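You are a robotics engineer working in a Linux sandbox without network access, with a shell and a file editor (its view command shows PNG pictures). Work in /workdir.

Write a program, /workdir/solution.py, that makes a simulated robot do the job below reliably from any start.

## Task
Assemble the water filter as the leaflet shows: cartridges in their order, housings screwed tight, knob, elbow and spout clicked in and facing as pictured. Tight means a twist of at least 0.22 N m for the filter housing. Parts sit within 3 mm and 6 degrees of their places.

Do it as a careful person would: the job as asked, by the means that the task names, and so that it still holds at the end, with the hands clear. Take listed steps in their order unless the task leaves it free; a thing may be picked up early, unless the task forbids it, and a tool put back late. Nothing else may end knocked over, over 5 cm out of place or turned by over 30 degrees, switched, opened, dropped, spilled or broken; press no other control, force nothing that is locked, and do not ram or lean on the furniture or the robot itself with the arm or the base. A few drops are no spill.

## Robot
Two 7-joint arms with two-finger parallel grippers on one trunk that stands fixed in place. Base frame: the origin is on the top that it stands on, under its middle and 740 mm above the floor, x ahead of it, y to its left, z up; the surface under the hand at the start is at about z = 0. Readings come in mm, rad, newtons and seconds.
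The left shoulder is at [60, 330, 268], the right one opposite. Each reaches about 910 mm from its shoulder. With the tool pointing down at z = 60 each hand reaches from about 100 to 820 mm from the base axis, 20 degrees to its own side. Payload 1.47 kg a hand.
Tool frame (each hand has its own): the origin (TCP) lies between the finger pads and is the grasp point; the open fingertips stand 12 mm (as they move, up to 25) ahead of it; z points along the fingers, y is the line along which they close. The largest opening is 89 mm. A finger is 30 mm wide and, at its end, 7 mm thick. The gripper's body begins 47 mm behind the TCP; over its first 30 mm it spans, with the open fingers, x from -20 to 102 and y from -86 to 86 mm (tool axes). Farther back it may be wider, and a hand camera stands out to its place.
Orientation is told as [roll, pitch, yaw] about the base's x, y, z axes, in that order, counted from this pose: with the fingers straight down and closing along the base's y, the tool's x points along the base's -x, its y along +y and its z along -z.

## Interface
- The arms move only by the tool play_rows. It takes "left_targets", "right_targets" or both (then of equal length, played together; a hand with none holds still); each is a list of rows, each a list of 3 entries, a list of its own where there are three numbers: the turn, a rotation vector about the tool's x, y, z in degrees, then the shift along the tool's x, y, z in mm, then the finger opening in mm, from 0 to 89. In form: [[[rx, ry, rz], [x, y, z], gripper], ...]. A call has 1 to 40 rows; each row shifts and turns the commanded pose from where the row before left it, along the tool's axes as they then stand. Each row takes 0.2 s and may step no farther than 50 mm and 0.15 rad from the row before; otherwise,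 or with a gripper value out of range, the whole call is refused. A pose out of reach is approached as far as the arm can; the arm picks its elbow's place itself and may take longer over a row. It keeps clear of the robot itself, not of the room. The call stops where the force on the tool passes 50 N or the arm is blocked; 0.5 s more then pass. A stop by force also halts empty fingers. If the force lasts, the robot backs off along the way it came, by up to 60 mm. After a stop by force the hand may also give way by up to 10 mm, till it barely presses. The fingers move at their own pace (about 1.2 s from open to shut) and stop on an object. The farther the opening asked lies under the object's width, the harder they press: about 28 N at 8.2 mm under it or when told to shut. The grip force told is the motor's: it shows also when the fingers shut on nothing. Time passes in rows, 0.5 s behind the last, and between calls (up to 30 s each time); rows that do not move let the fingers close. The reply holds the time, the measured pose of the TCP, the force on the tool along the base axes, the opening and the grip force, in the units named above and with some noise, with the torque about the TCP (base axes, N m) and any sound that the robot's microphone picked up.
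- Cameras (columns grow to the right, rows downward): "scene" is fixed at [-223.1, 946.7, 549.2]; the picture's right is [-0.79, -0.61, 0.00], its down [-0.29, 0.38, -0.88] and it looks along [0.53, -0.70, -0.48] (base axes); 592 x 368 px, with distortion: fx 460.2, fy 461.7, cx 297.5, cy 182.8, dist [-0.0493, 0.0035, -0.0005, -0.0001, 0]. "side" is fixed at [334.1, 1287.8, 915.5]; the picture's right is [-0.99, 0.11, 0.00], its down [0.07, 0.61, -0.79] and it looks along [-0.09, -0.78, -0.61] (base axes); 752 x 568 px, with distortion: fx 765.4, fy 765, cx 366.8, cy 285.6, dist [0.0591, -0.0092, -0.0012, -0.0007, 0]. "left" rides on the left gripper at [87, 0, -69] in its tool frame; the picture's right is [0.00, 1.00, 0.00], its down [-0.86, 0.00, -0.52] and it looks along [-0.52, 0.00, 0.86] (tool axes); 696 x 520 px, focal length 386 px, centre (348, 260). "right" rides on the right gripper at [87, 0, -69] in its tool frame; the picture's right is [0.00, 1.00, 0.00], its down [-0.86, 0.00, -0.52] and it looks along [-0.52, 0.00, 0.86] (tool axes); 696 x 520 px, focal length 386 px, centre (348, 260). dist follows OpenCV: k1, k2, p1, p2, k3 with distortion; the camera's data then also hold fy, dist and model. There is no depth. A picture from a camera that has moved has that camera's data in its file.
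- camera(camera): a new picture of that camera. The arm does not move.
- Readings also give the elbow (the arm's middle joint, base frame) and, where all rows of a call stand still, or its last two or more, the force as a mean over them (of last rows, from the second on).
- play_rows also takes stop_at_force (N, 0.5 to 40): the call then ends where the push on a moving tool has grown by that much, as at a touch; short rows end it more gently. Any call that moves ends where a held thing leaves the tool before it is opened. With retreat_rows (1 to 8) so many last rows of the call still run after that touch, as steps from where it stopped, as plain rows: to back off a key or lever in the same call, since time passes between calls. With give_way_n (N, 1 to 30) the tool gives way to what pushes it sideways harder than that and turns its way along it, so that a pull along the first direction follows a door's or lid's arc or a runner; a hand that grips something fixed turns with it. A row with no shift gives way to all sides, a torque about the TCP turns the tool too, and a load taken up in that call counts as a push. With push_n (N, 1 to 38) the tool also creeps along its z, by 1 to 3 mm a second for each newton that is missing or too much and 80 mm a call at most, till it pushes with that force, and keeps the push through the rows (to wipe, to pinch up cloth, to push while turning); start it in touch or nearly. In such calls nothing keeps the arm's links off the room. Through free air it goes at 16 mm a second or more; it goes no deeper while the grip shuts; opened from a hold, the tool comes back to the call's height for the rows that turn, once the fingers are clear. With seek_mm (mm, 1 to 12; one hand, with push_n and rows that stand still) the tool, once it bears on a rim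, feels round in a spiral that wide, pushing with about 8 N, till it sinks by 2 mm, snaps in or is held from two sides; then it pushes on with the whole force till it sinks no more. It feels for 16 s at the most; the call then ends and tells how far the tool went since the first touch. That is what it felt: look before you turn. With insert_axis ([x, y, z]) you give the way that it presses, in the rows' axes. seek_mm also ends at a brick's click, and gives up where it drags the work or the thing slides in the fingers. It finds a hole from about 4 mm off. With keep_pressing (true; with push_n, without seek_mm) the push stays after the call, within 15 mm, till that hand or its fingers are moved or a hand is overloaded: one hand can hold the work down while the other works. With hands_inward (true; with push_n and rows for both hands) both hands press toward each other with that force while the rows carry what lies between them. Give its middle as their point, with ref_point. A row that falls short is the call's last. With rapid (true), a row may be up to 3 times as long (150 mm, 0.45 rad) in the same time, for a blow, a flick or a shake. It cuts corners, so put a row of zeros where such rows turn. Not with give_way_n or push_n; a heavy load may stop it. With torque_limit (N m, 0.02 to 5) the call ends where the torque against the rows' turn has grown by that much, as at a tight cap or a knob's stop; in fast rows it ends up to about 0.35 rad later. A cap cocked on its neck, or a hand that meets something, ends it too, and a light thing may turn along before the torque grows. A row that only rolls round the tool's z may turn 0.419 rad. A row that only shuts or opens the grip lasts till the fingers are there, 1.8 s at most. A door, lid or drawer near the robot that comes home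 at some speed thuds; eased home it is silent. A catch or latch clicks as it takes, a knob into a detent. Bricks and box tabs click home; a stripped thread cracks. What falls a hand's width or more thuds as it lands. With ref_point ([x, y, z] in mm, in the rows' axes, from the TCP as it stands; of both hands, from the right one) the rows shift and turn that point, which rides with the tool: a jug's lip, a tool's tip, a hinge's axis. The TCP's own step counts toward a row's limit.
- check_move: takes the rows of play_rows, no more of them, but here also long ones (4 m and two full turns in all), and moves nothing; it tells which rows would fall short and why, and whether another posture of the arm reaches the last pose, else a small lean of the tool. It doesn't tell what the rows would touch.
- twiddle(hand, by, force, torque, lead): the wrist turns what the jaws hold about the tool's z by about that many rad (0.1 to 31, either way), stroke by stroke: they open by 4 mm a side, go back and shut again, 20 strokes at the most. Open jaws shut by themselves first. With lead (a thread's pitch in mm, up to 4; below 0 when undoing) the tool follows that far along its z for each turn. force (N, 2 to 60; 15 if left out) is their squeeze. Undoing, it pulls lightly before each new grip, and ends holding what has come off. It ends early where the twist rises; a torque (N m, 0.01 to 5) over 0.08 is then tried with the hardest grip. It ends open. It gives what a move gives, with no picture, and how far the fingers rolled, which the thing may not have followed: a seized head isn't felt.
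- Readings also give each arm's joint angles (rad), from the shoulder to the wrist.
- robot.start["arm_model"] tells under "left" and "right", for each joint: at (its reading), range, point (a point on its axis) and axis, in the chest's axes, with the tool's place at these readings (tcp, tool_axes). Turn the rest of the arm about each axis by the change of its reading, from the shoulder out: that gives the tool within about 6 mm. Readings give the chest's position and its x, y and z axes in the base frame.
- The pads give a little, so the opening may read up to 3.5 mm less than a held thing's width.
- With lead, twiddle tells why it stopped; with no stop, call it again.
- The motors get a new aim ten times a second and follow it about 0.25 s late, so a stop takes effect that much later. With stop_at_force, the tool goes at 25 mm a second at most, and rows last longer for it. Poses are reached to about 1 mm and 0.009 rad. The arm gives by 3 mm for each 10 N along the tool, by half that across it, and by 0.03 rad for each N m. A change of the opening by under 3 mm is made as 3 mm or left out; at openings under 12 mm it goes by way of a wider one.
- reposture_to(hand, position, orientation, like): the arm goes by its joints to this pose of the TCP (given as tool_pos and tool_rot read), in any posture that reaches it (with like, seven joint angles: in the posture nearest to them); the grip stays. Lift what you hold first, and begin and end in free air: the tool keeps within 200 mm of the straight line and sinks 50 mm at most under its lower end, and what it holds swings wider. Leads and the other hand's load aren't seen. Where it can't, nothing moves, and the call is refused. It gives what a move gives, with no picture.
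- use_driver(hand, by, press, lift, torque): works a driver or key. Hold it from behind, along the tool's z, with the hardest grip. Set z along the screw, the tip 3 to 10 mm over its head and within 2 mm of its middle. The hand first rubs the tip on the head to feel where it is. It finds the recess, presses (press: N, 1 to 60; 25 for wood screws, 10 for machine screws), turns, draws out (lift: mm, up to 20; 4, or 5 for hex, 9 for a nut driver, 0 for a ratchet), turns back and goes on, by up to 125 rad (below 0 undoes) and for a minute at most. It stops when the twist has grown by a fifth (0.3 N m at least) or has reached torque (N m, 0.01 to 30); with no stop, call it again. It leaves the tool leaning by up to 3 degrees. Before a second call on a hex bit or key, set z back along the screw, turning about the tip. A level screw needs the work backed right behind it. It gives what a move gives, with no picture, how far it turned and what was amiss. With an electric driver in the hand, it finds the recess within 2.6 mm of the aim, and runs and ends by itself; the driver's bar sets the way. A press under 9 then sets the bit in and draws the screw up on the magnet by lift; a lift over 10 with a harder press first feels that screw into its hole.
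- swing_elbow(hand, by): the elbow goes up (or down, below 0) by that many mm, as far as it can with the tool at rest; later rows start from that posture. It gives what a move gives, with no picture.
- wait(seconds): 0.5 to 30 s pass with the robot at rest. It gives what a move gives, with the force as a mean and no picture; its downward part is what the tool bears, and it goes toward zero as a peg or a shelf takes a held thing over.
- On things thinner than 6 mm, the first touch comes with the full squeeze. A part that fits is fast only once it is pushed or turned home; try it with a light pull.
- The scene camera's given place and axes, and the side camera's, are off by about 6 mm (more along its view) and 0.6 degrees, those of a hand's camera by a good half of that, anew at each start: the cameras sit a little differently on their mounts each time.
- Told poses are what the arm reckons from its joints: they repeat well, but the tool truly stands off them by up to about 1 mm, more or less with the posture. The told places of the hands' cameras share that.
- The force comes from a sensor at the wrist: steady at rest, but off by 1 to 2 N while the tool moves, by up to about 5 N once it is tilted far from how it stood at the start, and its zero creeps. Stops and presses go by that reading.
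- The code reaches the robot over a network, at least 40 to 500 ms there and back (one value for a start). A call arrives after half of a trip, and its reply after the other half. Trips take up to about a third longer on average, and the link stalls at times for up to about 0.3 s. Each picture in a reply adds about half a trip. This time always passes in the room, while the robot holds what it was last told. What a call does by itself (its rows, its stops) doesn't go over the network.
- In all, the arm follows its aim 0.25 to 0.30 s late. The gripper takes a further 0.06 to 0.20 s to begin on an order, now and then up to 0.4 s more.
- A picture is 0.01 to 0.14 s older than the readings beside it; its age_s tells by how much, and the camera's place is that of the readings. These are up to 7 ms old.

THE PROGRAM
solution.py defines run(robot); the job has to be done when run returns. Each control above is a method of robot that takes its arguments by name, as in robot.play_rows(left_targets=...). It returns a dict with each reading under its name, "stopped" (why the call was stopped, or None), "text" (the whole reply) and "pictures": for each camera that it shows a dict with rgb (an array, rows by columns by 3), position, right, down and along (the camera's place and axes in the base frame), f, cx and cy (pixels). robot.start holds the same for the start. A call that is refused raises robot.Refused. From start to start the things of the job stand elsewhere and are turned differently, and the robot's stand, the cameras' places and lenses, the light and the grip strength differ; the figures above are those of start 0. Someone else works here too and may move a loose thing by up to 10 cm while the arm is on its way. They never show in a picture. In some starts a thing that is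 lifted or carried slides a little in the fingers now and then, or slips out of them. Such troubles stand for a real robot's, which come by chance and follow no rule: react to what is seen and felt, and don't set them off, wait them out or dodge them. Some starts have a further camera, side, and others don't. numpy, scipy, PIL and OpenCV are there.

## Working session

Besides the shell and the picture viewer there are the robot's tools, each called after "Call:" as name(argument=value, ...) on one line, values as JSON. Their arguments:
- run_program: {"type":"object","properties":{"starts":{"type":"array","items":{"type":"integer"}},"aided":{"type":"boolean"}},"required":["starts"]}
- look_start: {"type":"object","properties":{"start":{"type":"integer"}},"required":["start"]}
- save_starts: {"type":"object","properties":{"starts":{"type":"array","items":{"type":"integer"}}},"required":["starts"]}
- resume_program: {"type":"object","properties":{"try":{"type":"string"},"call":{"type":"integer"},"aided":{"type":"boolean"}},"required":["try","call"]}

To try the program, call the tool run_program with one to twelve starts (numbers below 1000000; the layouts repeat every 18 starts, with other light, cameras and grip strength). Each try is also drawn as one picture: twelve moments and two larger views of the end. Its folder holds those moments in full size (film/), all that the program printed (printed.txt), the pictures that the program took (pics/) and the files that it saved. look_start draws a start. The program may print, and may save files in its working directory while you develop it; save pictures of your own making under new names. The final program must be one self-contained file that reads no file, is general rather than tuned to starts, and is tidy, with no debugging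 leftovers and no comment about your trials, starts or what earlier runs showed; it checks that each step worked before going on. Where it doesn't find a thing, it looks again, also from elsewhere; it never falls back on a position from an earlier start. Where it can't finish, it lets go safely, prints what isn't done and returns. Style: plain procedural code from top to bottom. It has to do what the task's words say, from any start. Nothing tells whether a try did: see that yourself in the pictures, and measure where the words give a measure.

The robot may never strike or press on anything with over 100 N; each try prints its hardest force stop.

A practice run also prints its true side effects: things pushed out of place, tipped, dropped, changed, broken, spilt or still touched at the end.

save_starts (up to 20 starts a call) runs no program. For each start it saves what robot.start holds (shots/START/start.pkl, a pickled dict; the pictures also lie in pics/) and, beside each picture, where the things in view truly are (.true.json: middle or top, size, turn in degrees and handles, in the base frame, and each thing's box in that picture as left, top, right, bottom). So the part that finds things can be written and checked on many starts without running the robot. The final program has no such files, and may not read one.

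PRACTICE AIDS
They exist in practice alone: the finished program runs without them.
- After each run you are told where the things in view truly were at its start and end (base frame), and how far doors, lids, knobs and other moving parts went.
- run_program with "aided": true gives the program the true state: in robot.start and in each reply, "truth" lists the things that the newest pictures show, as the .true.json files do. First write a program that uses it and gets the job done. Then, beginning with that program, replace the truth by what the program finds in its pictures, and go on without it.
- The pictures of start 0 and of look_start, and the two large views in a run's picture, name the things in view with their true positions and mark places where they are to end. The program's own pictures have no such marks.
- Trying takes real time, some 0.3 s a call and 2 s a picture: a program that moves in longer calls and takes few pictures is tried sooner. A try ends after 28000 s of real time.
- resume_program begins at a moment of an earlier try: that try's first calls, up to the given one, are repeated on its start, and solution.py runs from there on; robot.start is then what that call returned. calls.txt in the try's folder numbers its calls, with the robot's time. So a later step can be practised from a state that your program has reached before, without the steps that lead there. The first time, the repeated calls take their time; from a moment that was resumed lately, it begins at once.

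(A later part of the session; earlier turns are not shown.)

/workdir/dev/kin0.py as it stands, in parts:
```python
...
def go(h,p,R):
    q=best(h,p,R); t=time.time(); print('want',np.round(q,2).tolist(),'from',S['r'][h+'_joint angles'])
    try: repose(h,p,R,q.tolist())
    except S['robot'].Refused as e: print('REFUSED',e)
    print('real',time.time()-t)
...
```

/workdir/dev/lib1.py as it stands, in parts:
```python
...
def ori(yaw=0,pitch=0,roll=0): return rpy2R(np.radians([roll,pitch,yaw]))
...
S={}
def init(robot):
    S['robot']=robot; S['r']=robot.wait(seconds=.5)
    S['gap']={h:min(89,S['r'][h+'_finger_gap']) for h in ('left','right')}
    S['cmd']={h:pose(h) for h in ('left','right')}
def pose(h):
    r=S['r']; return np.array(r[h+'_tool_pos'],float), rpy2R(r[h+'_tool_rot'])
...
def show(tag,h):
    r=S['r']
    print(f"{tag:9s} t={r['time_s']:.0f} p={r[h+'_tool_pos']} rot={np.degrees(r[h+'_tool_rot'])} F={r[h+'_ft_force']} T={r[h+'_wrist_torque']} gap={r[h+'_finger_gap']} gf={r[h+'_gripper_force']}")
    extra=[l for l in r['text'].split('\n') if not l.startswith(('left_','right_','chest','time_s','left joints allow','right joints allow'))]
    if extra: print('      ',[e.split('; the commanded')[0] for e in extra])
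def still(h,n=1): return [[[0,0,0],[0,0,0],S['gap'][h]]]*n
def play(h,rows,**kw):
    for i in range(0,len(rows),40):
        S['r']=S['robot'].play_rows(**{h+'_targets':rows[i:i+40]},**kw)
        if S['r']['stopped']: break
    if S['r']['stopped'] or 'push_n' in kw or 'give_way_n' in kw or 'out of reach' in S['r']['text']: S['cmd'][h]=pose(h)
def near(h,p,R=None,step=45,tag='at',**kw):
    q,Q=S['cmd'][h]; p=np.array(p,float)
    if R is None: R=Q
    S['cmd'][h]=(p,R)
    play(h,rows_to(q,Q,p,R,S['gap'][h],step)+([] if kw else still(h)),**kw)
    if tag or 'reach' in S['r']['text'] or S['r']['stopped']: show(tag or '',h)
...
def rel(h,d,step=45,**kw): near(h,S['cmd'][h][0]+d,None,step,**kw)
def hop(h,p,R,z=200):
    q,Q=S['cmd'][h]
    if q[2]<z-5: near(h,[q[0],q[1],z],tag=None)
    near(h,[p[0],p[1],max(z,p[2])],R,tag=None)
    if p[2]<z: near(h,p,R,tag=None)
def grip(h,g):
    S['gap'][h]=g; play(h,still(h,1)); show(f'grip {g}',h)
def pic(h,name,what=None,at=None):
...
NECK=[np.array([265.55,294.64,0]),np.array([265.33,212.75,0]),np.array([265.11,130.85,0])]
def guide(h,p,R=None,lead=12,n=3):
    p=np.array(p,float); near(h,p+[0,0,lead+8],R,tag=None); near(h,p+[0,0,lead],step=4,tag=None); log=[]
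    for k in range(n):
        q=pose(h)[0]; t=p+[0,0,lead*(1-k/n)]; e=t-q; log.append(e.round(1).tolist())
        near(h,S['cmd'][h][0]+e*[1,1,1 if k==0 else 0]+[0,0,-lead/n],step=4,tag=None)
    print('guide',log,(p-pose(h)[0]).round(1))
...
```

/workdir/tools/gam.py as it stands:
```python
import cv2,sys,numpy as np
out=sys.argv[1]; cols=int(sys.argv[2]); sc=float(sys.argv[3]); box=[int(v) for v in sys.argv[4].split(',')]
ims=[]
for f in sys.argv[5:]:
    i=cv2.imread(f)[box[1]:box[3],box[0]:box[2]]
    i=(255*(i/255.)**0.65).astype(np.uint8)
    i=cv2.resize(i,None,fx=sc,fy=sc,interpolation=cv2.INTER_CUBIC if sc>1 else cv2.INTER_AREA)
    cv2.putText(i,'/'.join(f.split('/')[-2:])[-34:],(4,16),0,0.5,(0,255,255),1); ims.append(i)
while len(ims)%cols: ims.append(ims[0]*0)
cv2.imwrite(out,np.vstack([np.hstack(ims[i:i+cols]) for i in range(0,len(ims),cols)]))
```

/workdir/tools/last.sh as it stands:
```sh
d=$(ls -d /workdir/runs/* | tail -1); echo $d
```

```bash
cd /workdir; d=$(sh tools/last.sh); echo $d; cat $d/printed.txt | sed 's/size \[[^]]*\]//' | cut -c1-400; python tools/gam.py view/a.png 4 0.9 100,100,600,520 $d/h*.png
```

```text
/workdir/runs/009_start0
grip 70   t=195 p=[264.6, 295.0, 186.7] rot=[  0.1   0.  -92.9] F=[-0.1, -0.1, 0.2] T=[0.02, -0.02, -0.01] gap=70.0 gf=0.1
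at        t=198 p=[378.5, 203.9, 92.3] rot=[  0.1 -30.1 -56.2] F=[-0.9, 0.1, -0.1] T=[-0.02, -0.11, 0.04] gap=70.0 gf=0.0
at        t=201 p=[398.7, 174.1, 32.5] rot=[  0.  -30.1 -56.2] F=[-0.5, 1.1, 2.3] T=[-0.04, -0.02, 0.01] gap=70.8 gf=0.5
      TRUTH h0 filter housing [416.0, 147.0, 26.0]  yaw 124.0 tilt 90 [0.0, 51.0]
grip 40   t=203 p=[398.2, 174.3, 32.8] rot=[  0.  -30.1 -56.2] F=[-1.9, -0.2, 2.0] T=[-0.02, -0.11, 0.03] gap=50.0 gf=26.1
at        t=205 p=[398.3, 175.0, 42.2] rot=[  0.  -30.1 -56.1] F=[-0.5, 0.1, -0.8] T=[-0.04, -0.05, 0.01] gap=50.0 gf=26.2
at        t=207 p=[397.8, 174.7, 191.9] rot=[  0.  -30.  -56.1] F=[-0.9, 0.0, -0.5] T=[0.02, -0.11, 0.03] gap=50.0 gf=26.2
      TRUTH h1 filter housing [418.0, 145.0, 185.0]  yaw -145.0 tilt 90 [155.0, 215.0]
at        t=210 p=[416.3, 193.2, 183.6] rot=[ -0.3  60.1 -90.1] F=[1.0, 1.4, 0.8] T=[-0.28, 0.07, 0.13] gap=50.0 gf=26.2
      TRUTH h2 filter housing [417.0, 201.0, 148.0]  yaw -100.0 tilt 0 [98.0, 198.0]
at        t=213 p=[416.9, 193.6, 92.2] rot=[ -0.2  60.1 -90. ] F=[1.1, 1.4, 0.9] T=[-0.3, 0.08, 0.14] gap=50.0 gf=25.8
      TRUTH h3 filter housing [417.0, 201.0, 57.0]  yaw -100.0 tilt 0 [6.0, 107.0]
at        t=215 p=[416.4, 193.6, 85.6] rot=[ -0.3  60.1 -90.2] F=[0.8, 1.4, 2.1] T=[-0.33, 0.12, 0.14] gap=50.0 gf=26.0
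       ['stopped in row 5 (left hand): the force on the tool changed by as much as was asked']
      TRUTH h4 filter housing [417.0, 201.0, 50.0]  yaw -100.0 tilt 0 [0.0, 100.0]
grip 70   t=217 p=[416.4, 193.6, 85.5] rot=[ -0.3  60.1 -90.1] F=[1.0, 1.5, 1.5] T=[-0.31, 0.07, 0.13] gap=70.0 gf=0.1
at        t=218 p=[416.2, 150.0, 150.8] rot=[ -0.3  60.  -90.1] F=[1.1, 1.5, 1.3] T=[-0.27, 0.08, 0.13] gap=70.0 gf=0.0
      TRUTH h5 filter housing [417.0, 201.0, 50.0]  yaw -100.0 tilt 0 [0.0, 100.0]
at        t=222 p=[415.7, 200.1, 150.2] rot=[  0.1   0.  -93. ] F=[-0.1, 0.0, 0.2] T=[0.01, -0.02, -0.01] gap=70.0 gf=0.0
      TRUTH h6 filter housing [417.0, 201.0, 50.0]  yaw -100.0 tilt 0 [0.0, 100.0]
guide [[-0.2, -0.1, -0.2], [-0.3, 0.0, -0.3], [0.6, 0.3, 0.3]] [-0.5 -0.3 -0.4]
grip 40   t=231 p=[417.3, 201.3, 93.4] rot=[  0.2  -0.1 -93. ] F=[-0.4, -0.2, 0.6] T=[0.07, 0.01, 0.0] gap=50.4 gf=26.2
      TRUTH h7 filter housing [417.0, 201.0, 50.0]  yaw -101.0 tilt 0 [0.0, 100.0]
guide [[0.6, -0.3, 0.7], [-0.1, -0.9, -0.1], [0.1, 0.8, -0.2]] [-0.1 -0.5 -0.5]
      TRUTH h8 filter housing [266.0, 295.0, 179.0]  yaw -101.0 tilt 0 [129.0, 229.0]
at        t=249 p=[265.0, 295.4, 139.0] rot=[  0.1  -0.1 -93. ] F=[-0.7, -0.6, 1.1] T=[0.12, 0.04, 0.0] gap=50.4 gf=26.7
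       ['stopped in row 22 (left hand): the force on the tool changed by as much as was asked']
      TRUTH h9 filter housing [265.0, 295.0, 96.0]  yaw -101.0 tilt 0 [46.0, 146.0]
twiddle   t=323 p=[264.9, 295.5, 130.7] rot=[  0.1  -0.3 138.4] F=[-0.5, 0.1, 0.1] T=[-0.01, -0.07, -0.01] gap=75.2 gf=0.0
       ['fingers rolled: 18.588', 'strokes: 8', 'stopped: the twist at the wrist rose to the torque asked for']
      TRUTH hA0 filter housing [265.0, 295.0, 86.0]  yaw -113.0 tilt 0 [36.0, 136.0]
twiddle   t=336 p=[265.1, 295.4, 130.7] rot=[  0.1  -0.4 138.9] F=[-0.5, 0.0, 0.0] T=[0.01, -0.07, 0.0] gap=74.4 gf=0.0
       ['fingers rolled: 0.0', 'strokes: 2', 'stopped: the twist at the wrist rose to the torque asked for']
      TRUTH hA1 filter housing [265.0, 295.0, 86.0]  yaw -113.0 tilt 0 [36.0, 136.0]
```

View /workdir/view/a.png

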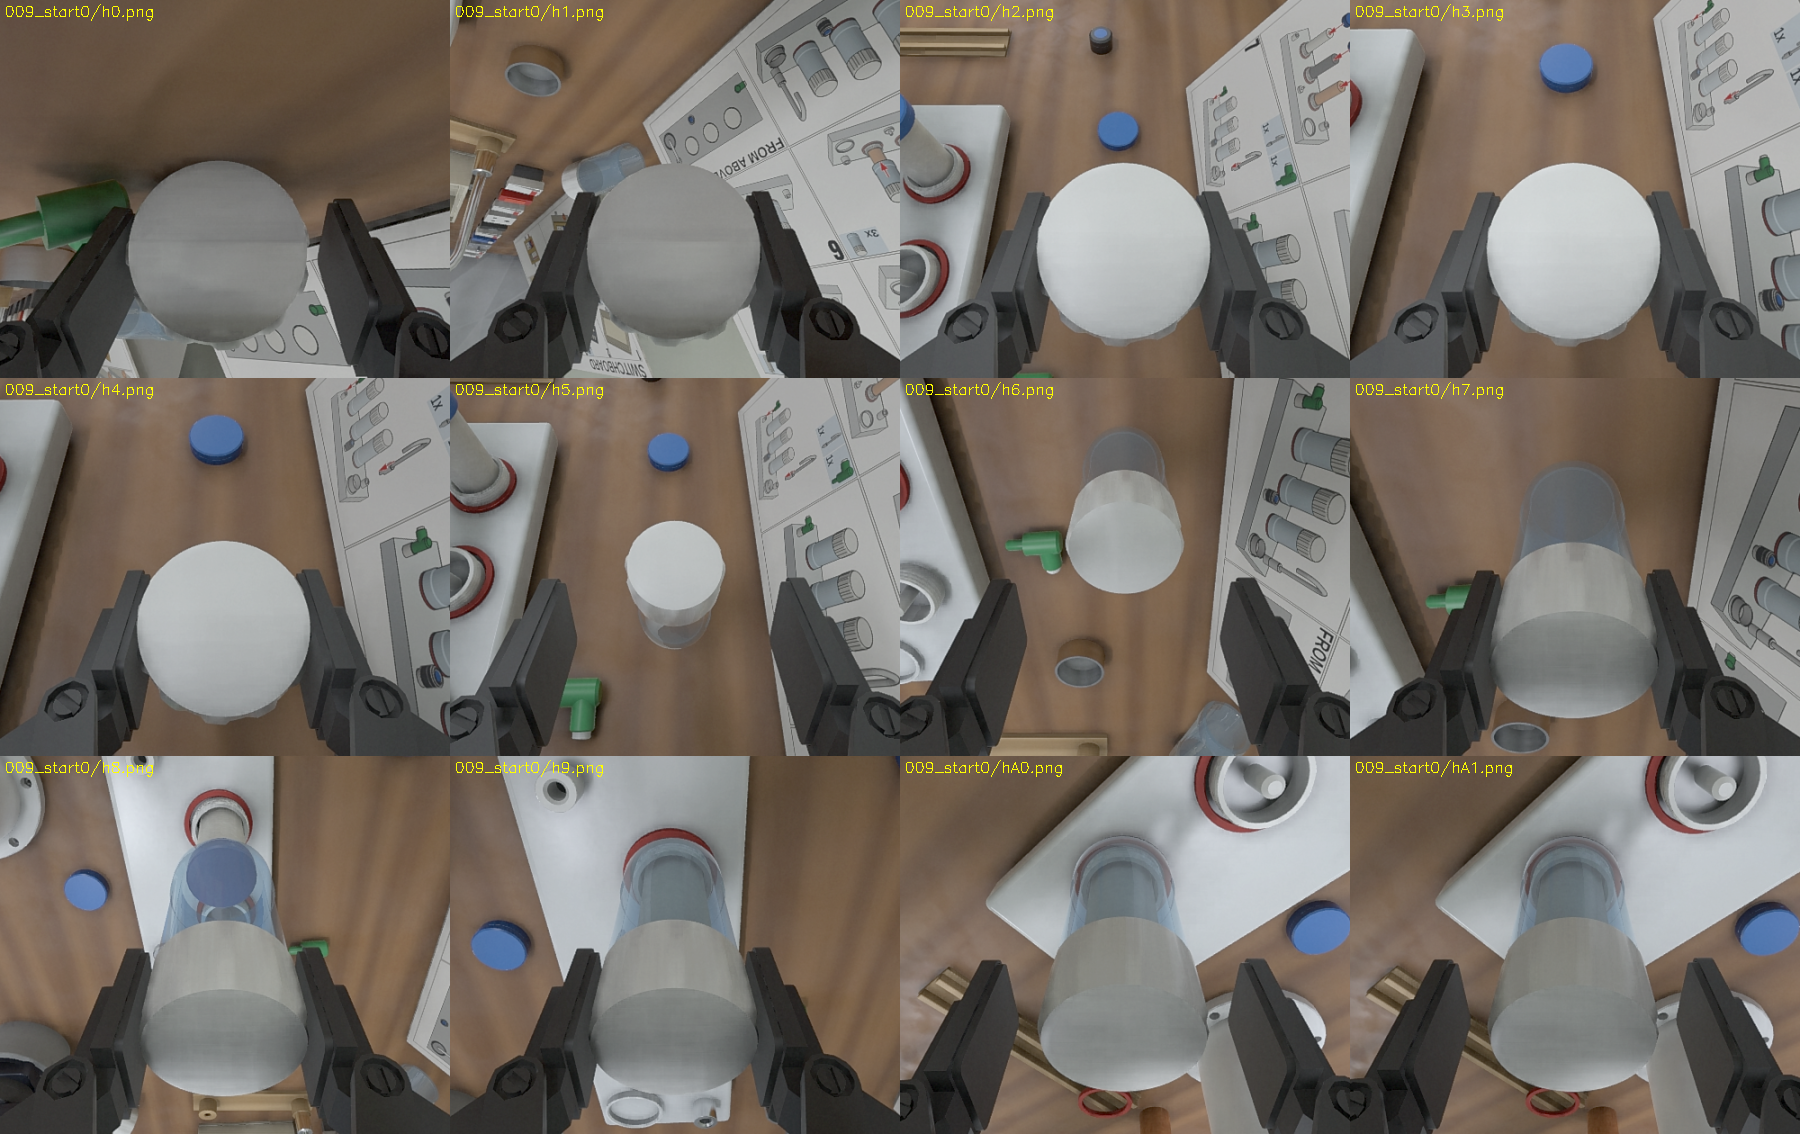

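```bash
cd /workdir; cat > dev/e9.py <<'E'
import os
def az(a): return np.array([np.cos(np.radians(a)),np.sin(np.radians(a)),0])
def steps(h,name,what,forces=(3,8,14,20,28,36)):
    for f in forces:
        rel(h,[0,0,-25],1,stop_at_force=f,tag=f'f{f}'); pic(h,f'{name}{f:02d}',what)
def knob(robot):
    h='left'; go('right',[330,-330,330],ori(0)); R=ori(-183); go(h,[350,450,200],R); grip(h,45)
    c=np.array([392.5,470,0]); hop(h,c+[0,0,70],R,140); near(h,c+[0,0,30],step=10); pic(h,'k0'); grip(h,14); pic(h,'k1')
    rel(h,[0,0,10],3); s=np.array([205.7,171.7,0]); hop(h,s+[0,0,110],R,160); pic(h,'k2'); guide(h,s+[0,0,83]); pic(h,'k3')
    steps(h,'k4','knob',(3,8,14,20,28))
    rel(h,[0,0,4],1,stop_at_force=3)
    for sg in (1,-1):
        play(h,[[[0,0,3*sg],[0,0,0],14]]*8,torque_limit=0.05); show('turn',h); S['cmd'][h]=pose(h)
    grip(h,45); rel(h,[0,0,40]); pic(h,'k5')
def elbow(robot):
    h='left'; go('right',[330,-330,330],ori(0)); R=ori(-159); go(h,[350,200,200],R); grip(h,48)
    c=np.array([353.5,134,0])+9.75*az(21); hop(h,c+[0,0,70],R,140); near(h,c+[0,0,26],step=10); pic(h,'e0','elbow'); grip(h,24); pic(h,'e1','elbow')
    rel(h,[0,0,10],3); c=np.array([250,600,0.]); near(h,[350,200,200],tag=None); R=ori(-270); near(h,[330,560,200],R); hop(h,c+[0,0,34],R,200)
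    rel(h,[0,0,-12],2,stop_at_force=2); grip(h,48); rel(h,[0,0,80]); pic(h,'e2','elbow')
    R=ori(-270,-60); R=ori(-90,60)
    go(h,c+[0,-100,150],R)
    g=c+[0,0,8.5]-R[:,2]*19+R[:,0]*-7
    print('corner',g+R[:,2]*24.7-R[:,0]*15)
    near(h,g+[0,0,50]); near(h,g,step=8); pic(h,'e3','elbow'); grip(h,24); pic(h,'e4','elbow')
    rel(h,[0,0,10],3); rel(h,[0,0,160]); pic(h,'e5','elbow')
    Q=ori(-90,-30); n=Q[:,1]; s=np.array([216.2,346.8,0])
    near(h,[330,450,200],Q); r=pic(h,'e6','elbow')
    print('n',n)
    off=lambda Q:-Q[:,2]*19+Q[:,0]*-7
    t=[t for t in r['truth'] if 'elbow' in t['name']]
    sg=1
    if t: print(t); sg=-np.sign(az(t[0]['yaw'])@n)
    p=s+sg*n*8.75+off(Q)+[0,0,48+30]
    hop(h,p+[0,0,30],Q,200); guide(h,p+[0,0,4]); pic(h,'e7','elbow')
    steps(h,'e8','elbow',(3,))
    grip(h,48); rel(h,[0,0,40]); pic(h,'e9','elbow')
    R=ori(-180); near(h,s+[60,0,170],tag=None); near(h,s+[60,0,170],R); grip(h,30); hop(h,s+[0,0,130],R,170); pic(h,'eA','elbow'); guide(h,s+[0,0,88]); grip(h,6); pic(h,'eB','elbow')
    play(h,[[[0,0,-5],[0,0,0],6]]*18,torque_limit=0.1); show('turn',h); S['cmd'][h]=pose(h); pic(h,'eC','elbow')
    steps(h,'eD','elbow')
    for sg in (1,-1):
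        play(h,[[[0,0,2*sg],[0,0,0],6]]*6,torque_limit=0.1); show('turn',h); S['cmd'][h]=pose(h); pic(h,f'eE{sg}','elbow')
    grip(h,30); rel(h,[0,0,40]); pic(h,'eF','elbow')
def spout(robot):
    h='right'; go('left',[330,560,330],ori(0)); R=ori(0); grip(h,62)
    c=np.array([366,12,0.]); R=ori(-60); hop(h,c+[0,0,80],R,280); near(h,c+[0,0,31],step=10); pic(h,'u0','cup'); grip(h,34); pic(h,'u1','cup')
    rel(h,[0,0,10],3); s=np.array([216.9,56.8,0]); hop(h,s+[0,0,100],R,160); guide(h,s+[0,0,72]); pic(h,'u2','cup'); steps(h,'u3','cup',(3,8))
    grip(h,62); rel(h,[0,0,40]); pic(h,'u4','cup')
    R=ori(-4); grip(h,35); c=np.array([356.9,-148.1,0])-8*az(-4); hop(h,c+[0,0,220],R,260); pic(h,'s0','spout'); near(h,c+[0,0,158],step=10); grip(h,0); pic(h,'s1','spout')
    rel(h,[0,0,20],2,stop_at_force=10); rel(h,[0,0,80]); pic(h,'s2','spout')
    R=ori(0); s=np.array([281.0-8,56.6,0]); hop(h,s+[0,0,230],R,260); guide(h,s+[0,0,148+48+4]); pic(h,'s3','spout'); pic('side','s3s')
    steps(h,'s4','spout')
    for sg in (1,-1):
        play(h,[[[0,0,2*sg],[0,0,0],0]]*6,torque_limit=0.1,ref_point=[-8,0,0]); show('turn',h); S['cmd'][h]=pose(h); pic(h,f's5{sg}','spout')
    grip(h,35); rel(h,[0,0,60]); pic(h,'s6','spout')
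def torque(robot):
    h='left'; go('right',[330,-330,330],ori(0)); R=ori(-183); y=-R[:,1]; go(h,[300,450,200],R); c=np.array([253.4,472.8,0]); grip(h,22)
    hop(h,c+y*21+[0,0,60],R,140); near(h,c+y*21+[0,0,41],tag=None); rel(h,[0,0,-8],1,stop_at_force=2); grip(h,0); rel(h,[0,0,10],3,tag=None)
    hop(h,NECK[1]+y*21+[0,0,78],R,140); rel(h,[0,0,-10],1,stop_at_force=2); grip(h,14); rel(h,[0,0,60]); grip(h,64)
    a=az(124); c=np.array([416,147,25.5]); R=ori(-56,-30); g=c+30*a-7*R[:,2]
    near(h,[330,250,220],tag=None); near(h,g-R[:,2]*70,R); near(h,g,step=10); grip(h,40); rel(h,[0,0,10],3); rel(h,[0,0,150])
    Q=ori(-90,60); foot=np.array([416,200,0.]); p=foot+[0,0,80]-7*Q[:,2]
    near(h,p+[0,0,100],Q); near(h,p+[0,0,8],step=20); rel(h,[0,0,-16],2,stop_at_force=3); grip(h,70); rel(h,-Q[:,2]*50+[0,0,40],20)
    R=ori(-30); near(h,foot+[0,-40,190],tag=None); near(h,foot+[0,0,150],R); foot+=[.8,.8,0]; near(h,foot+[0,0,93],step=10); grip(h,40)
    rel(h,[0,0,10],3,tag=None); hop(h,NECK[1]+[0,0,170],R,200); rel(h,[0,0,-50],4,stop_at_force=3); pic(h,'h9','housing')
    for k in range(7):
        play(h,[[[0,0,15],[0,0,3.3/24],40]]*16,torque_limit=0.1); show('turn',h); pic(h,f'hA{k}','housing')
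        if S['r']['stopped']: break
        grip(h,59); play(h,[[[0,0,-24],[0,0,0],59]]*10); grip(h,40)
    S['cmd'][h]=pose(h)
    for k in range(24):
        play(h,[[[0,0,1.5],[0,0,0],40]]*2+still(h,2)); show('creep',h)
        if k%4==3: pic(h,f'hB{k:02d}','housing')
        if abs(S['r'][h+'_wrist_torque'][2])>1.0: break
    grip(h,60); pic(h,'hC','housing')
def run(robot):
    init(robot)
    {'0':knob,'18':elbow,'36':spout,'54':torque}[os.getcwd().split('start')[-1]](robot)
    for k in range(12): print('.'*170)
E
cat dev/lib1.py dev/kin0.py dev/e9.py > solution.py
```

```text
(no output)
```

Call:
run_program(starts=[0,18,36,54], aided=true)

```text
start 0: the program ran to its end; ended at 54 s after 37 calls; force stops 0; side effects: none; picture: runs/010_start0/film.png
truly, at the start (base frame, mm): filter base middle [245.0, 195.0, 29.0], turned -90.0 degrees; sealing ring middle [87.0, 475.0, 13.0], turned 89.0 degrees; sediment cartridge middle [324.0, 412.0, 43.0], turned 39.0 degrees; cartridge cap middle [412.0, 353.0, 6.0], turned 79.0 degrees; sealing ring middle [170.0, 474.0, 13.0], turned 89.0 degrees; carbon cartridge middle [420.0, 601.0, 43.0], turned -13.0 degrees; cartridge cap middle [135.0, 229.0, 6.0], turned -2.0 degrees; sealing ring middle [253.0, 473.0, 13.0], turned 89.0 degrees; mineral cartridge middle [16.0, 472.0, 43.0], turned 65.0 degrees; cartridge cap middle [387.0, 287.0, 6.0], turned -178.0 degrees; drip cup middle [366.0, 12.0, 10.0], turned 165.0 degrees; filter housing middle [416.0, 147.0, 26.0], turned 124.0 degrees; filter housing middle [488.0, -121.0, 26.0], turned -112.0 degrees; filter housing middle [71.0, -108.0, 26.0], turned -42.0 degrees; filter spout middle [327.0, -146.0, 88.0], turned -94.0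 degrees; inlet elbow middle [353.0, 134.0, 8.0], turned 112.0 degrees
truly, at the end (base frame, mm): filter base middle [245.0, 195.0, 29.0], turned -90.0 degrees; sealing ring middle [87.0, 475.0, 13.0], turned 89.0 degrees; sediment cartridge middle [324.0, 412.0, 43.0], turned 39.0 degrees; cartridge cap middle [412.0, 353.0, 6.0], turned 79.0 degrees; sealing ring middle [170.0, 474.0, 13.0], turned 89.0 degrees; carbon cartridge middle [420.0, 601.0, 43.0], turned -13.0 degrees; cartridge cap middle [135.0, 229.0, 6.0], turned -2.0 degrees; sealing ring middle [253.0, 473.0, 13.0], turned 89.0 degrees; mineral cartridge middle [16.0, 472.0, 43.0], turned 65.0 degrees; cartridge cap middle [387.0, 287.0, 6.0], turned -178.0 degrees; drip cup middle [366.0, 12.0, 10.0], turned 165.0 degrees; filter housing middle [416.0, 147.0, 26.0], turned 124.0 degrees; filter housing middle [488.0, -121.0, 26.0], turned -112.0 degrees; filter housing middle [71.0, -108.0, 26.0], turned -42.0 degrees; filter spout middle [327.0, -146.0, 88.0], turned -94.0 degrees; inlet elbow middle [353.0, 134.0, 8.0], turned 112.0 degrees
mount asked']
turn      t=51 p=[207.2, 172.1, 57.4] rot=[  0.1   0.1 177.5] F=[-0.2, -0.1, 0.1] T=[-0.01, 0.0, 0.05] gap=25.2 gf=27.5
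       ['stopped in row 2 (left hand): the torque grew by the amount asked']
grip 45   t=52 p=[207.2, 172.1, 57.4] rot=[  0.1   0.1 177.5] F=[-0.2, 0.0, 0.0] T=[0.0, -0.03, 0.0] gap=45.2 gf=0.0
at        t=54 p=[206.7, 171.9, 98.0] rot=[  0.2   0.1 177.5] F=[-0.4, 0.1, -0.2] T=[-0.01, -0.06, 0.0] gap=45.2 gf=0.0
..........................................................................................................................................................................
..........................................................................................................................................................................
..........................................................................................................................................................................
..........................................................................................................................................................................
..........................................................................................................................................................................
..........................................................................................................................................................................
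..........................................................................................................................................................................
..........................................................................................................................................................................
..........................................................................................................................................................................
..........................................................................................................................................................................
..........................................................................................................................................................................
..........................................................................................................................................................................

start 18: the program ran to its end; ended at 138 s after 77 calls; force stops 0; side effects: none; picture: runs/010_start18/film.png
truly, at the start (base frame, mm): filter base middle [245.0, 195.0, 29.0], turned -90.0 degrees; sealing ring middle [87.0, 475.0, 13.0], turned 89.0 degrees; sediment cartridge middle [324.0, 412.0, 43.0], turned 39.0 degrees; cartridge cap middle [412.0, 352.0, 6.0], turned 79.0 degrees; sealing ring middle [170.0, 474.0, 13.0], turned 89.0 degrees; carbon cartridge middle [420.0, 600.0, 43.0], turned -13.0 degrees; cartridge cap middle [135.0, 229.0, 6.0], turned -2.0 degrees; sealing ring middle [253.0, 473.0, 13.0], turned 89.0 degrees; mineral cartridge middle [16.0, 472.0, 43.0], turned 65.0 degrees; cartridge cap middle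 [387.0, 287.0, 6.0], turned -178.0 degrees; drip cup middle [366.0, 12.0, 10.0], turned 165.0 degrees; filter housing middle [416.0, 146.0, 26.0], turned 124.0 degrees; filter housing middle [488.0, -121.0, 26.0], turned -112.0 degrees; filter housing middle [71.0, -108.0, 26.0], turned -42.0 degrees; filter spout middle [327.0, -146.0, 88.0], turned -94.0 degrees; inlet elbow middle [354.0, 134.0, 8.0], turned 112.0 degrees
truly, at the end (base frame, mm): filter base middle [245.0, 195.0, 29.0], turned -90.0 degrees; sealing ring middle [87.0, 475.0, 13.0], turned 89.0 degrees; sediment cartridge middle [324.0, 412.0, 43.0], turned 39.0 degrees; cartridge cap middle [412.0, 352.0, 6.0], turned 79.0 degrees; sealing ring middle [170.0, 474.0, 13.0], turned 89.0 degrees; carbon cartridge middle [420.0, 600.0, 43.0], turned -13.0 degrees; cartridge cap middle [135.0, 229.0, 6.0], turned -2.0 degrees; sealing ring middle [253.0, 473.0, 13.0], turned 89.0 degrees; mineral cartridge middle [16.0, 472.0, 43.0], turned 65.0 degrees; cartridge cap middle [387.0, 287.0, 6.0], turned -178.0 degrees; drip cup middle [366.0, 12.0, 10.0], turned 165.0 degrees; filter housing middle [416.0, 146.0, 26.0], turned 124.0 degrees; filter housing middle [488.0, -121.0, 26.0], turned -112.0 degrees; filter housing middle [71.0, -108.0, 26.0], turned -42.0 degrees; filter spout middle [327.0, -146.0, 88.0], turned -94.0 degrees; inlet elbow middle [248.0, 612.0, 8.0], turned -10.0 degrees

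      TRUTH eE-1 inlet elbow [248.0, 612.0, 8.0] size [34.0, 17.0, 40.0] yaw -10.0 tilt 90 [-1.0, 17.0]
grip 30   t=135 p=[215.8, 346.7, 73.1] rot=[ -0.1   0.2 -90. ] F=[0.0, 0.1, -0.4] T=[-0.03, 0.01, 0.02] gap=30.4 gf=0.1
at        t=137 p=[216.1, 346.7, 113.2] rot=[  0.    0.1 -90. ] F=[0.2, 0.3, -0.1] T=[-0.06, 0.04, 0.02] gap=30.4 gf=0.1
      TRUTH eF inlet elbow [248.0, 612.0, 8.0] size [34.0, 17.0, 40.0] yaw -10.0 tilt 90 [-1.0, 17.0]
..........................................................................................................................................................................
..........................................................................................................................................................................
..........................................................................................................................................................................
..........................................................................................................................................................................
..........................................................................................................................................................................
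..........................................................................................................................................................................
..........................................................................................................................................................................
..........................................................................................................................................................................
..........................................................................................................................................................................
..........................................................................................................................................................................
..........................................................................................................................................................................
..........................................................................................................................................................................

start 36: the program ran to its end; ended at 82 s after 65 calls; force stops 0; side effects: none; picture: runs/010_start36/film.png
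truly, at the start (base frame, mm): filter base middle [245.0, 195.0, 29.0], turned -90.0 degrees; sealing ring middle [87.0, 475.0, 13.0], turned 89.0 degrees; sediment cartridge middle [324.0, 412.0, 43.0], turned 39.0 degrees; cartridge cap middle [412.0, 353.0, 6.0], turned 79.0 degrees; sealing ring middle [170.0, 474.0, 13.0], turned 89.0 degrees; carbon cartridge middle [420.0, 601.0, 43.0], turned -13.0 degrees; cartridge cap middle [135.0, 229.0, 6.0], turned -2.0 degrees; sealing ring middle [253.0, 473.0, 13.0], turned 89.0 degrees; mineral cartridge middle [16.0, 472.0, 43.0], turned 65.0 degrees; cartridge cap middle [387.0, 287.0, 6.0], turned -178.0 degrees; drip cup middle [366.0, 12.0, 10.0], turned 165.0 degrees; filter housing middle [416.0, 147.0, 26.0], turned 124.0 degrees; filter housing middle [488.0, -121.0, 26.0], turned -112.0 degrees; filter housing middle [71.0, -108.0, 26.0], turned -42.0 degrees; filter spout middle [327.0, -146.0, 88.0], turned -94.0 degrees; inlet elbow middle [353.0, 134.0, 8.0], turned 112.0 degrees
truly, at the end (base frame, mm): filter base middle [245.0, 195.0, 29.0], turned -90.0 degrees; sealing ring middle [87.0, 475.0, 13.0], turned 89.0 degrees; sediment cartridge middle [324.0, 412.0, 43.0], turned 39.0 degrees; cartridge cap middle [412.0, 353.0, 6.0], turned 79.0 degrees; sealing ring middle [170.0, 474.0, 13.0], turned 89.0 degrees; carbon cartridge middle [420.0, 601.0, 43.0], turned -13.0 degrees; cartridge cap middle [135.0, 229.0, 6.0], turned -2.0 degrees; sealing ring middle [253.0, 473.0, 13.0], turned 89.0 degrees; mineral cartridge middle [16.0, 472.0, 43.0], turned 65.0 degrees; cartridge cap middle [387.0, 287.0, 6.0], turned -178.0 degrees; drip cup middle [271.0, -7.0, 10.0], turned 179.0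 degrees; filter housing middle [416.0, 147.0, 26.0], turned 124.0 degrees; filter housing middle [488.0, -121.0, 26.0], turned -112.0 degrees; filter housing middle [71.0, -108.0, 26.0], turned -42.0 degrees; filter spout middle [251.0, 57.0, 112.0], turned -89.0 degrees; inlet elbow middle [353.0, 134.0, 8.0], turned 112.0 degrees
H s5-1 filter spout [251.0, 57.0, 112.0] size [21.0, 81.0, 155.0] yaw -89.0 tilt 0 [34.0, 190.0]
grip 35   t=80 p=[274.9, 57.3, 168.8] rot=[0.4 0.2 0.1] F=[0.0, -0.2, -0.2] T=[0.04, 0.0, 0.0] gap=34.7 gf=0.0
       ['heard: snap']
at        t=82 p=[274.7, 56.7, 228.9] rot=[0.4 0.1 0.1] F=[0.1, -0.1, -0.3] T=[0.02, 0.02, 0.0] gap=34.7 gf=0.1
      TRUTH s6 filter spout [251.0, 57.0, 112.0] size [21.0, 81.0, 155.0] yaw -89.0 tilt 0 [34.0, 189.0]
..........................................................................................................................................................................
..........................................................................................................................................................................
..........................................................................................................................................................................
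..........................................................................................................................................................................
..........................................................................................................................................................................
..........................................................................................................................................................................
..........................................................................................................................................................................
..........................................................................................................................................................................
..........................................................................................................................................................................
..........................................................................................................................................................................
..........................................................................................................................................................................
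..........................................................................................................................................................................

start 54: the program ran to its end; ended at 166 s after 92 calls; force stops 0; side effects: none; picture: runs/010_start54/film.png
truly, at the start (base frame, mm): filter base middle [245.0, 195.0, 29.0], turned -90.0 degrees; sealing ring middle [87.0, 475.0, 13.0], turned 89.0 degrees; sediment cartridge middle [324.0, 412.0, 43.0], turned 39.0 degrees; cartridge cap middle [412.0, 352.0, 6.0], turned 79.0 degrees; sealing ring middle [170.0, 474.0, 13.0], turned 89.0 degrees; carbon cartridge middle [420.0, 600.0, 43.0], turned -13.0 degrees; cartridge cap middle [135.0, 229.0, 6.0], turned -2.0 degrees; sealing ring middle [253.0, 473.0, 13.0], turned 89.0 degrees; mineral cartridge middle [16.0, 472.0, 43.0], turned 65.0 degrees; cartridge cap middle [387.0, 287.0, 6.0], turned -178.0 degrees; drip cup middle [366.0, 12.0, 10.0], turned 165.0 degrees; filter housing middle [416.0, 146.0, 26.0], turned 124.0 degrees; filter housing middle [488.0, -121.0, 26.0], turned -112.0 degrees; filter housing middle [71.0, -108.0, 26.0], turned -42.0 degrees; filter spout middle [327.0, -146.0, 88.0], turned -94.0 degrees; inlet elbow middle [354.0, 134.0, 8.0], turned 112.0 degrees
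truly, at the end (base frame, mm): filter base middle [245.0, 195.0, 29.0], turned -90.0 degrees; sealing ring middle [87.0, 475.0, 13.0], turned 90.0 degrees; sediment cartridge middle [324.0, 412.0, 43.0], turned 39.0 degrees; cartridge cap middle [412.0, 352.0, 6.0], turned 79.0 degrees; sealing ring middle [171.0, 476.0, 13.0], turned 90.0 degrees; carbon cartridge middle [420.0, 600.0, 43.0], turned -13.0 degrees; cartridge cap middle [135.0, 229.0, 6.0], turned -2.0 degrees; sealing ring middle [265.0, 213.0, 34.0], turned 89.0 degrees; mineral cartridge middle [16.0, 472.0, 43.0], turned 65.0 degrees; cartridge cap middle [387.0, 287.0, 6.0], turned -178.0 degrees; drip cup middle [366.0, 12.0, 10.0], turned 165.0 degrees; filter housing middle [265.0, 213.0, 86.0], turned -103.0 degrees; filter housing middle [488.0, -121.0, 26.0], turned -112.0 degrees; filter housing middle [71.0, -108.0, 26.0], turned -42.0 degrees; filter spout middle [327.0, -146.0, 88.0], turned -94.0 degrees; inlet elbow middle [352.0, 128.0, 8.0], turned 112.0 degrees
t=163 p=[264.6, 213.6, 130.6] rot=[ -0.1  -0.2 131.3] F=[0.2, 3.3, 0.7] T=[0.03, 0.07, 0.45] gap=50.8 gf=27.2
      TRUTH hB23 filter housing [265.0, 213.0, 86.0] size [51.0, 51.0, 100.0] yaw -103.0 tilt 0 [36.0, 136.0]
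grip 60   t=165 p=[264.1, 212.0, 130.5] rot=[ -0.1  -0.2 130.7] F=[0.3, 0.1, -0.3] T=[-0.04, 0.04, 0.0] gap=59.6 gf=0.0
      TRUTH hC filter housing [265.0, 213.0, 86.0] size [51.0, 51.0, 100.0] yaw -103.0 tilt 0 [36.0, 136.0]
..........................................................................................................................................................................
..........................................................................................................................................................................
..........................................................................................................................................................................
..........................................................................................................................................................................
..........................................................................................................................................................................
..........................................................................................................................................................................
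..........................................................................................................................................................................
..........................................................................................................................................................................
..........................................................................................................................................................................
..........................................................................................................................................................................
..........................................................................................................................................................................
..........................................................................................................................................................................
```

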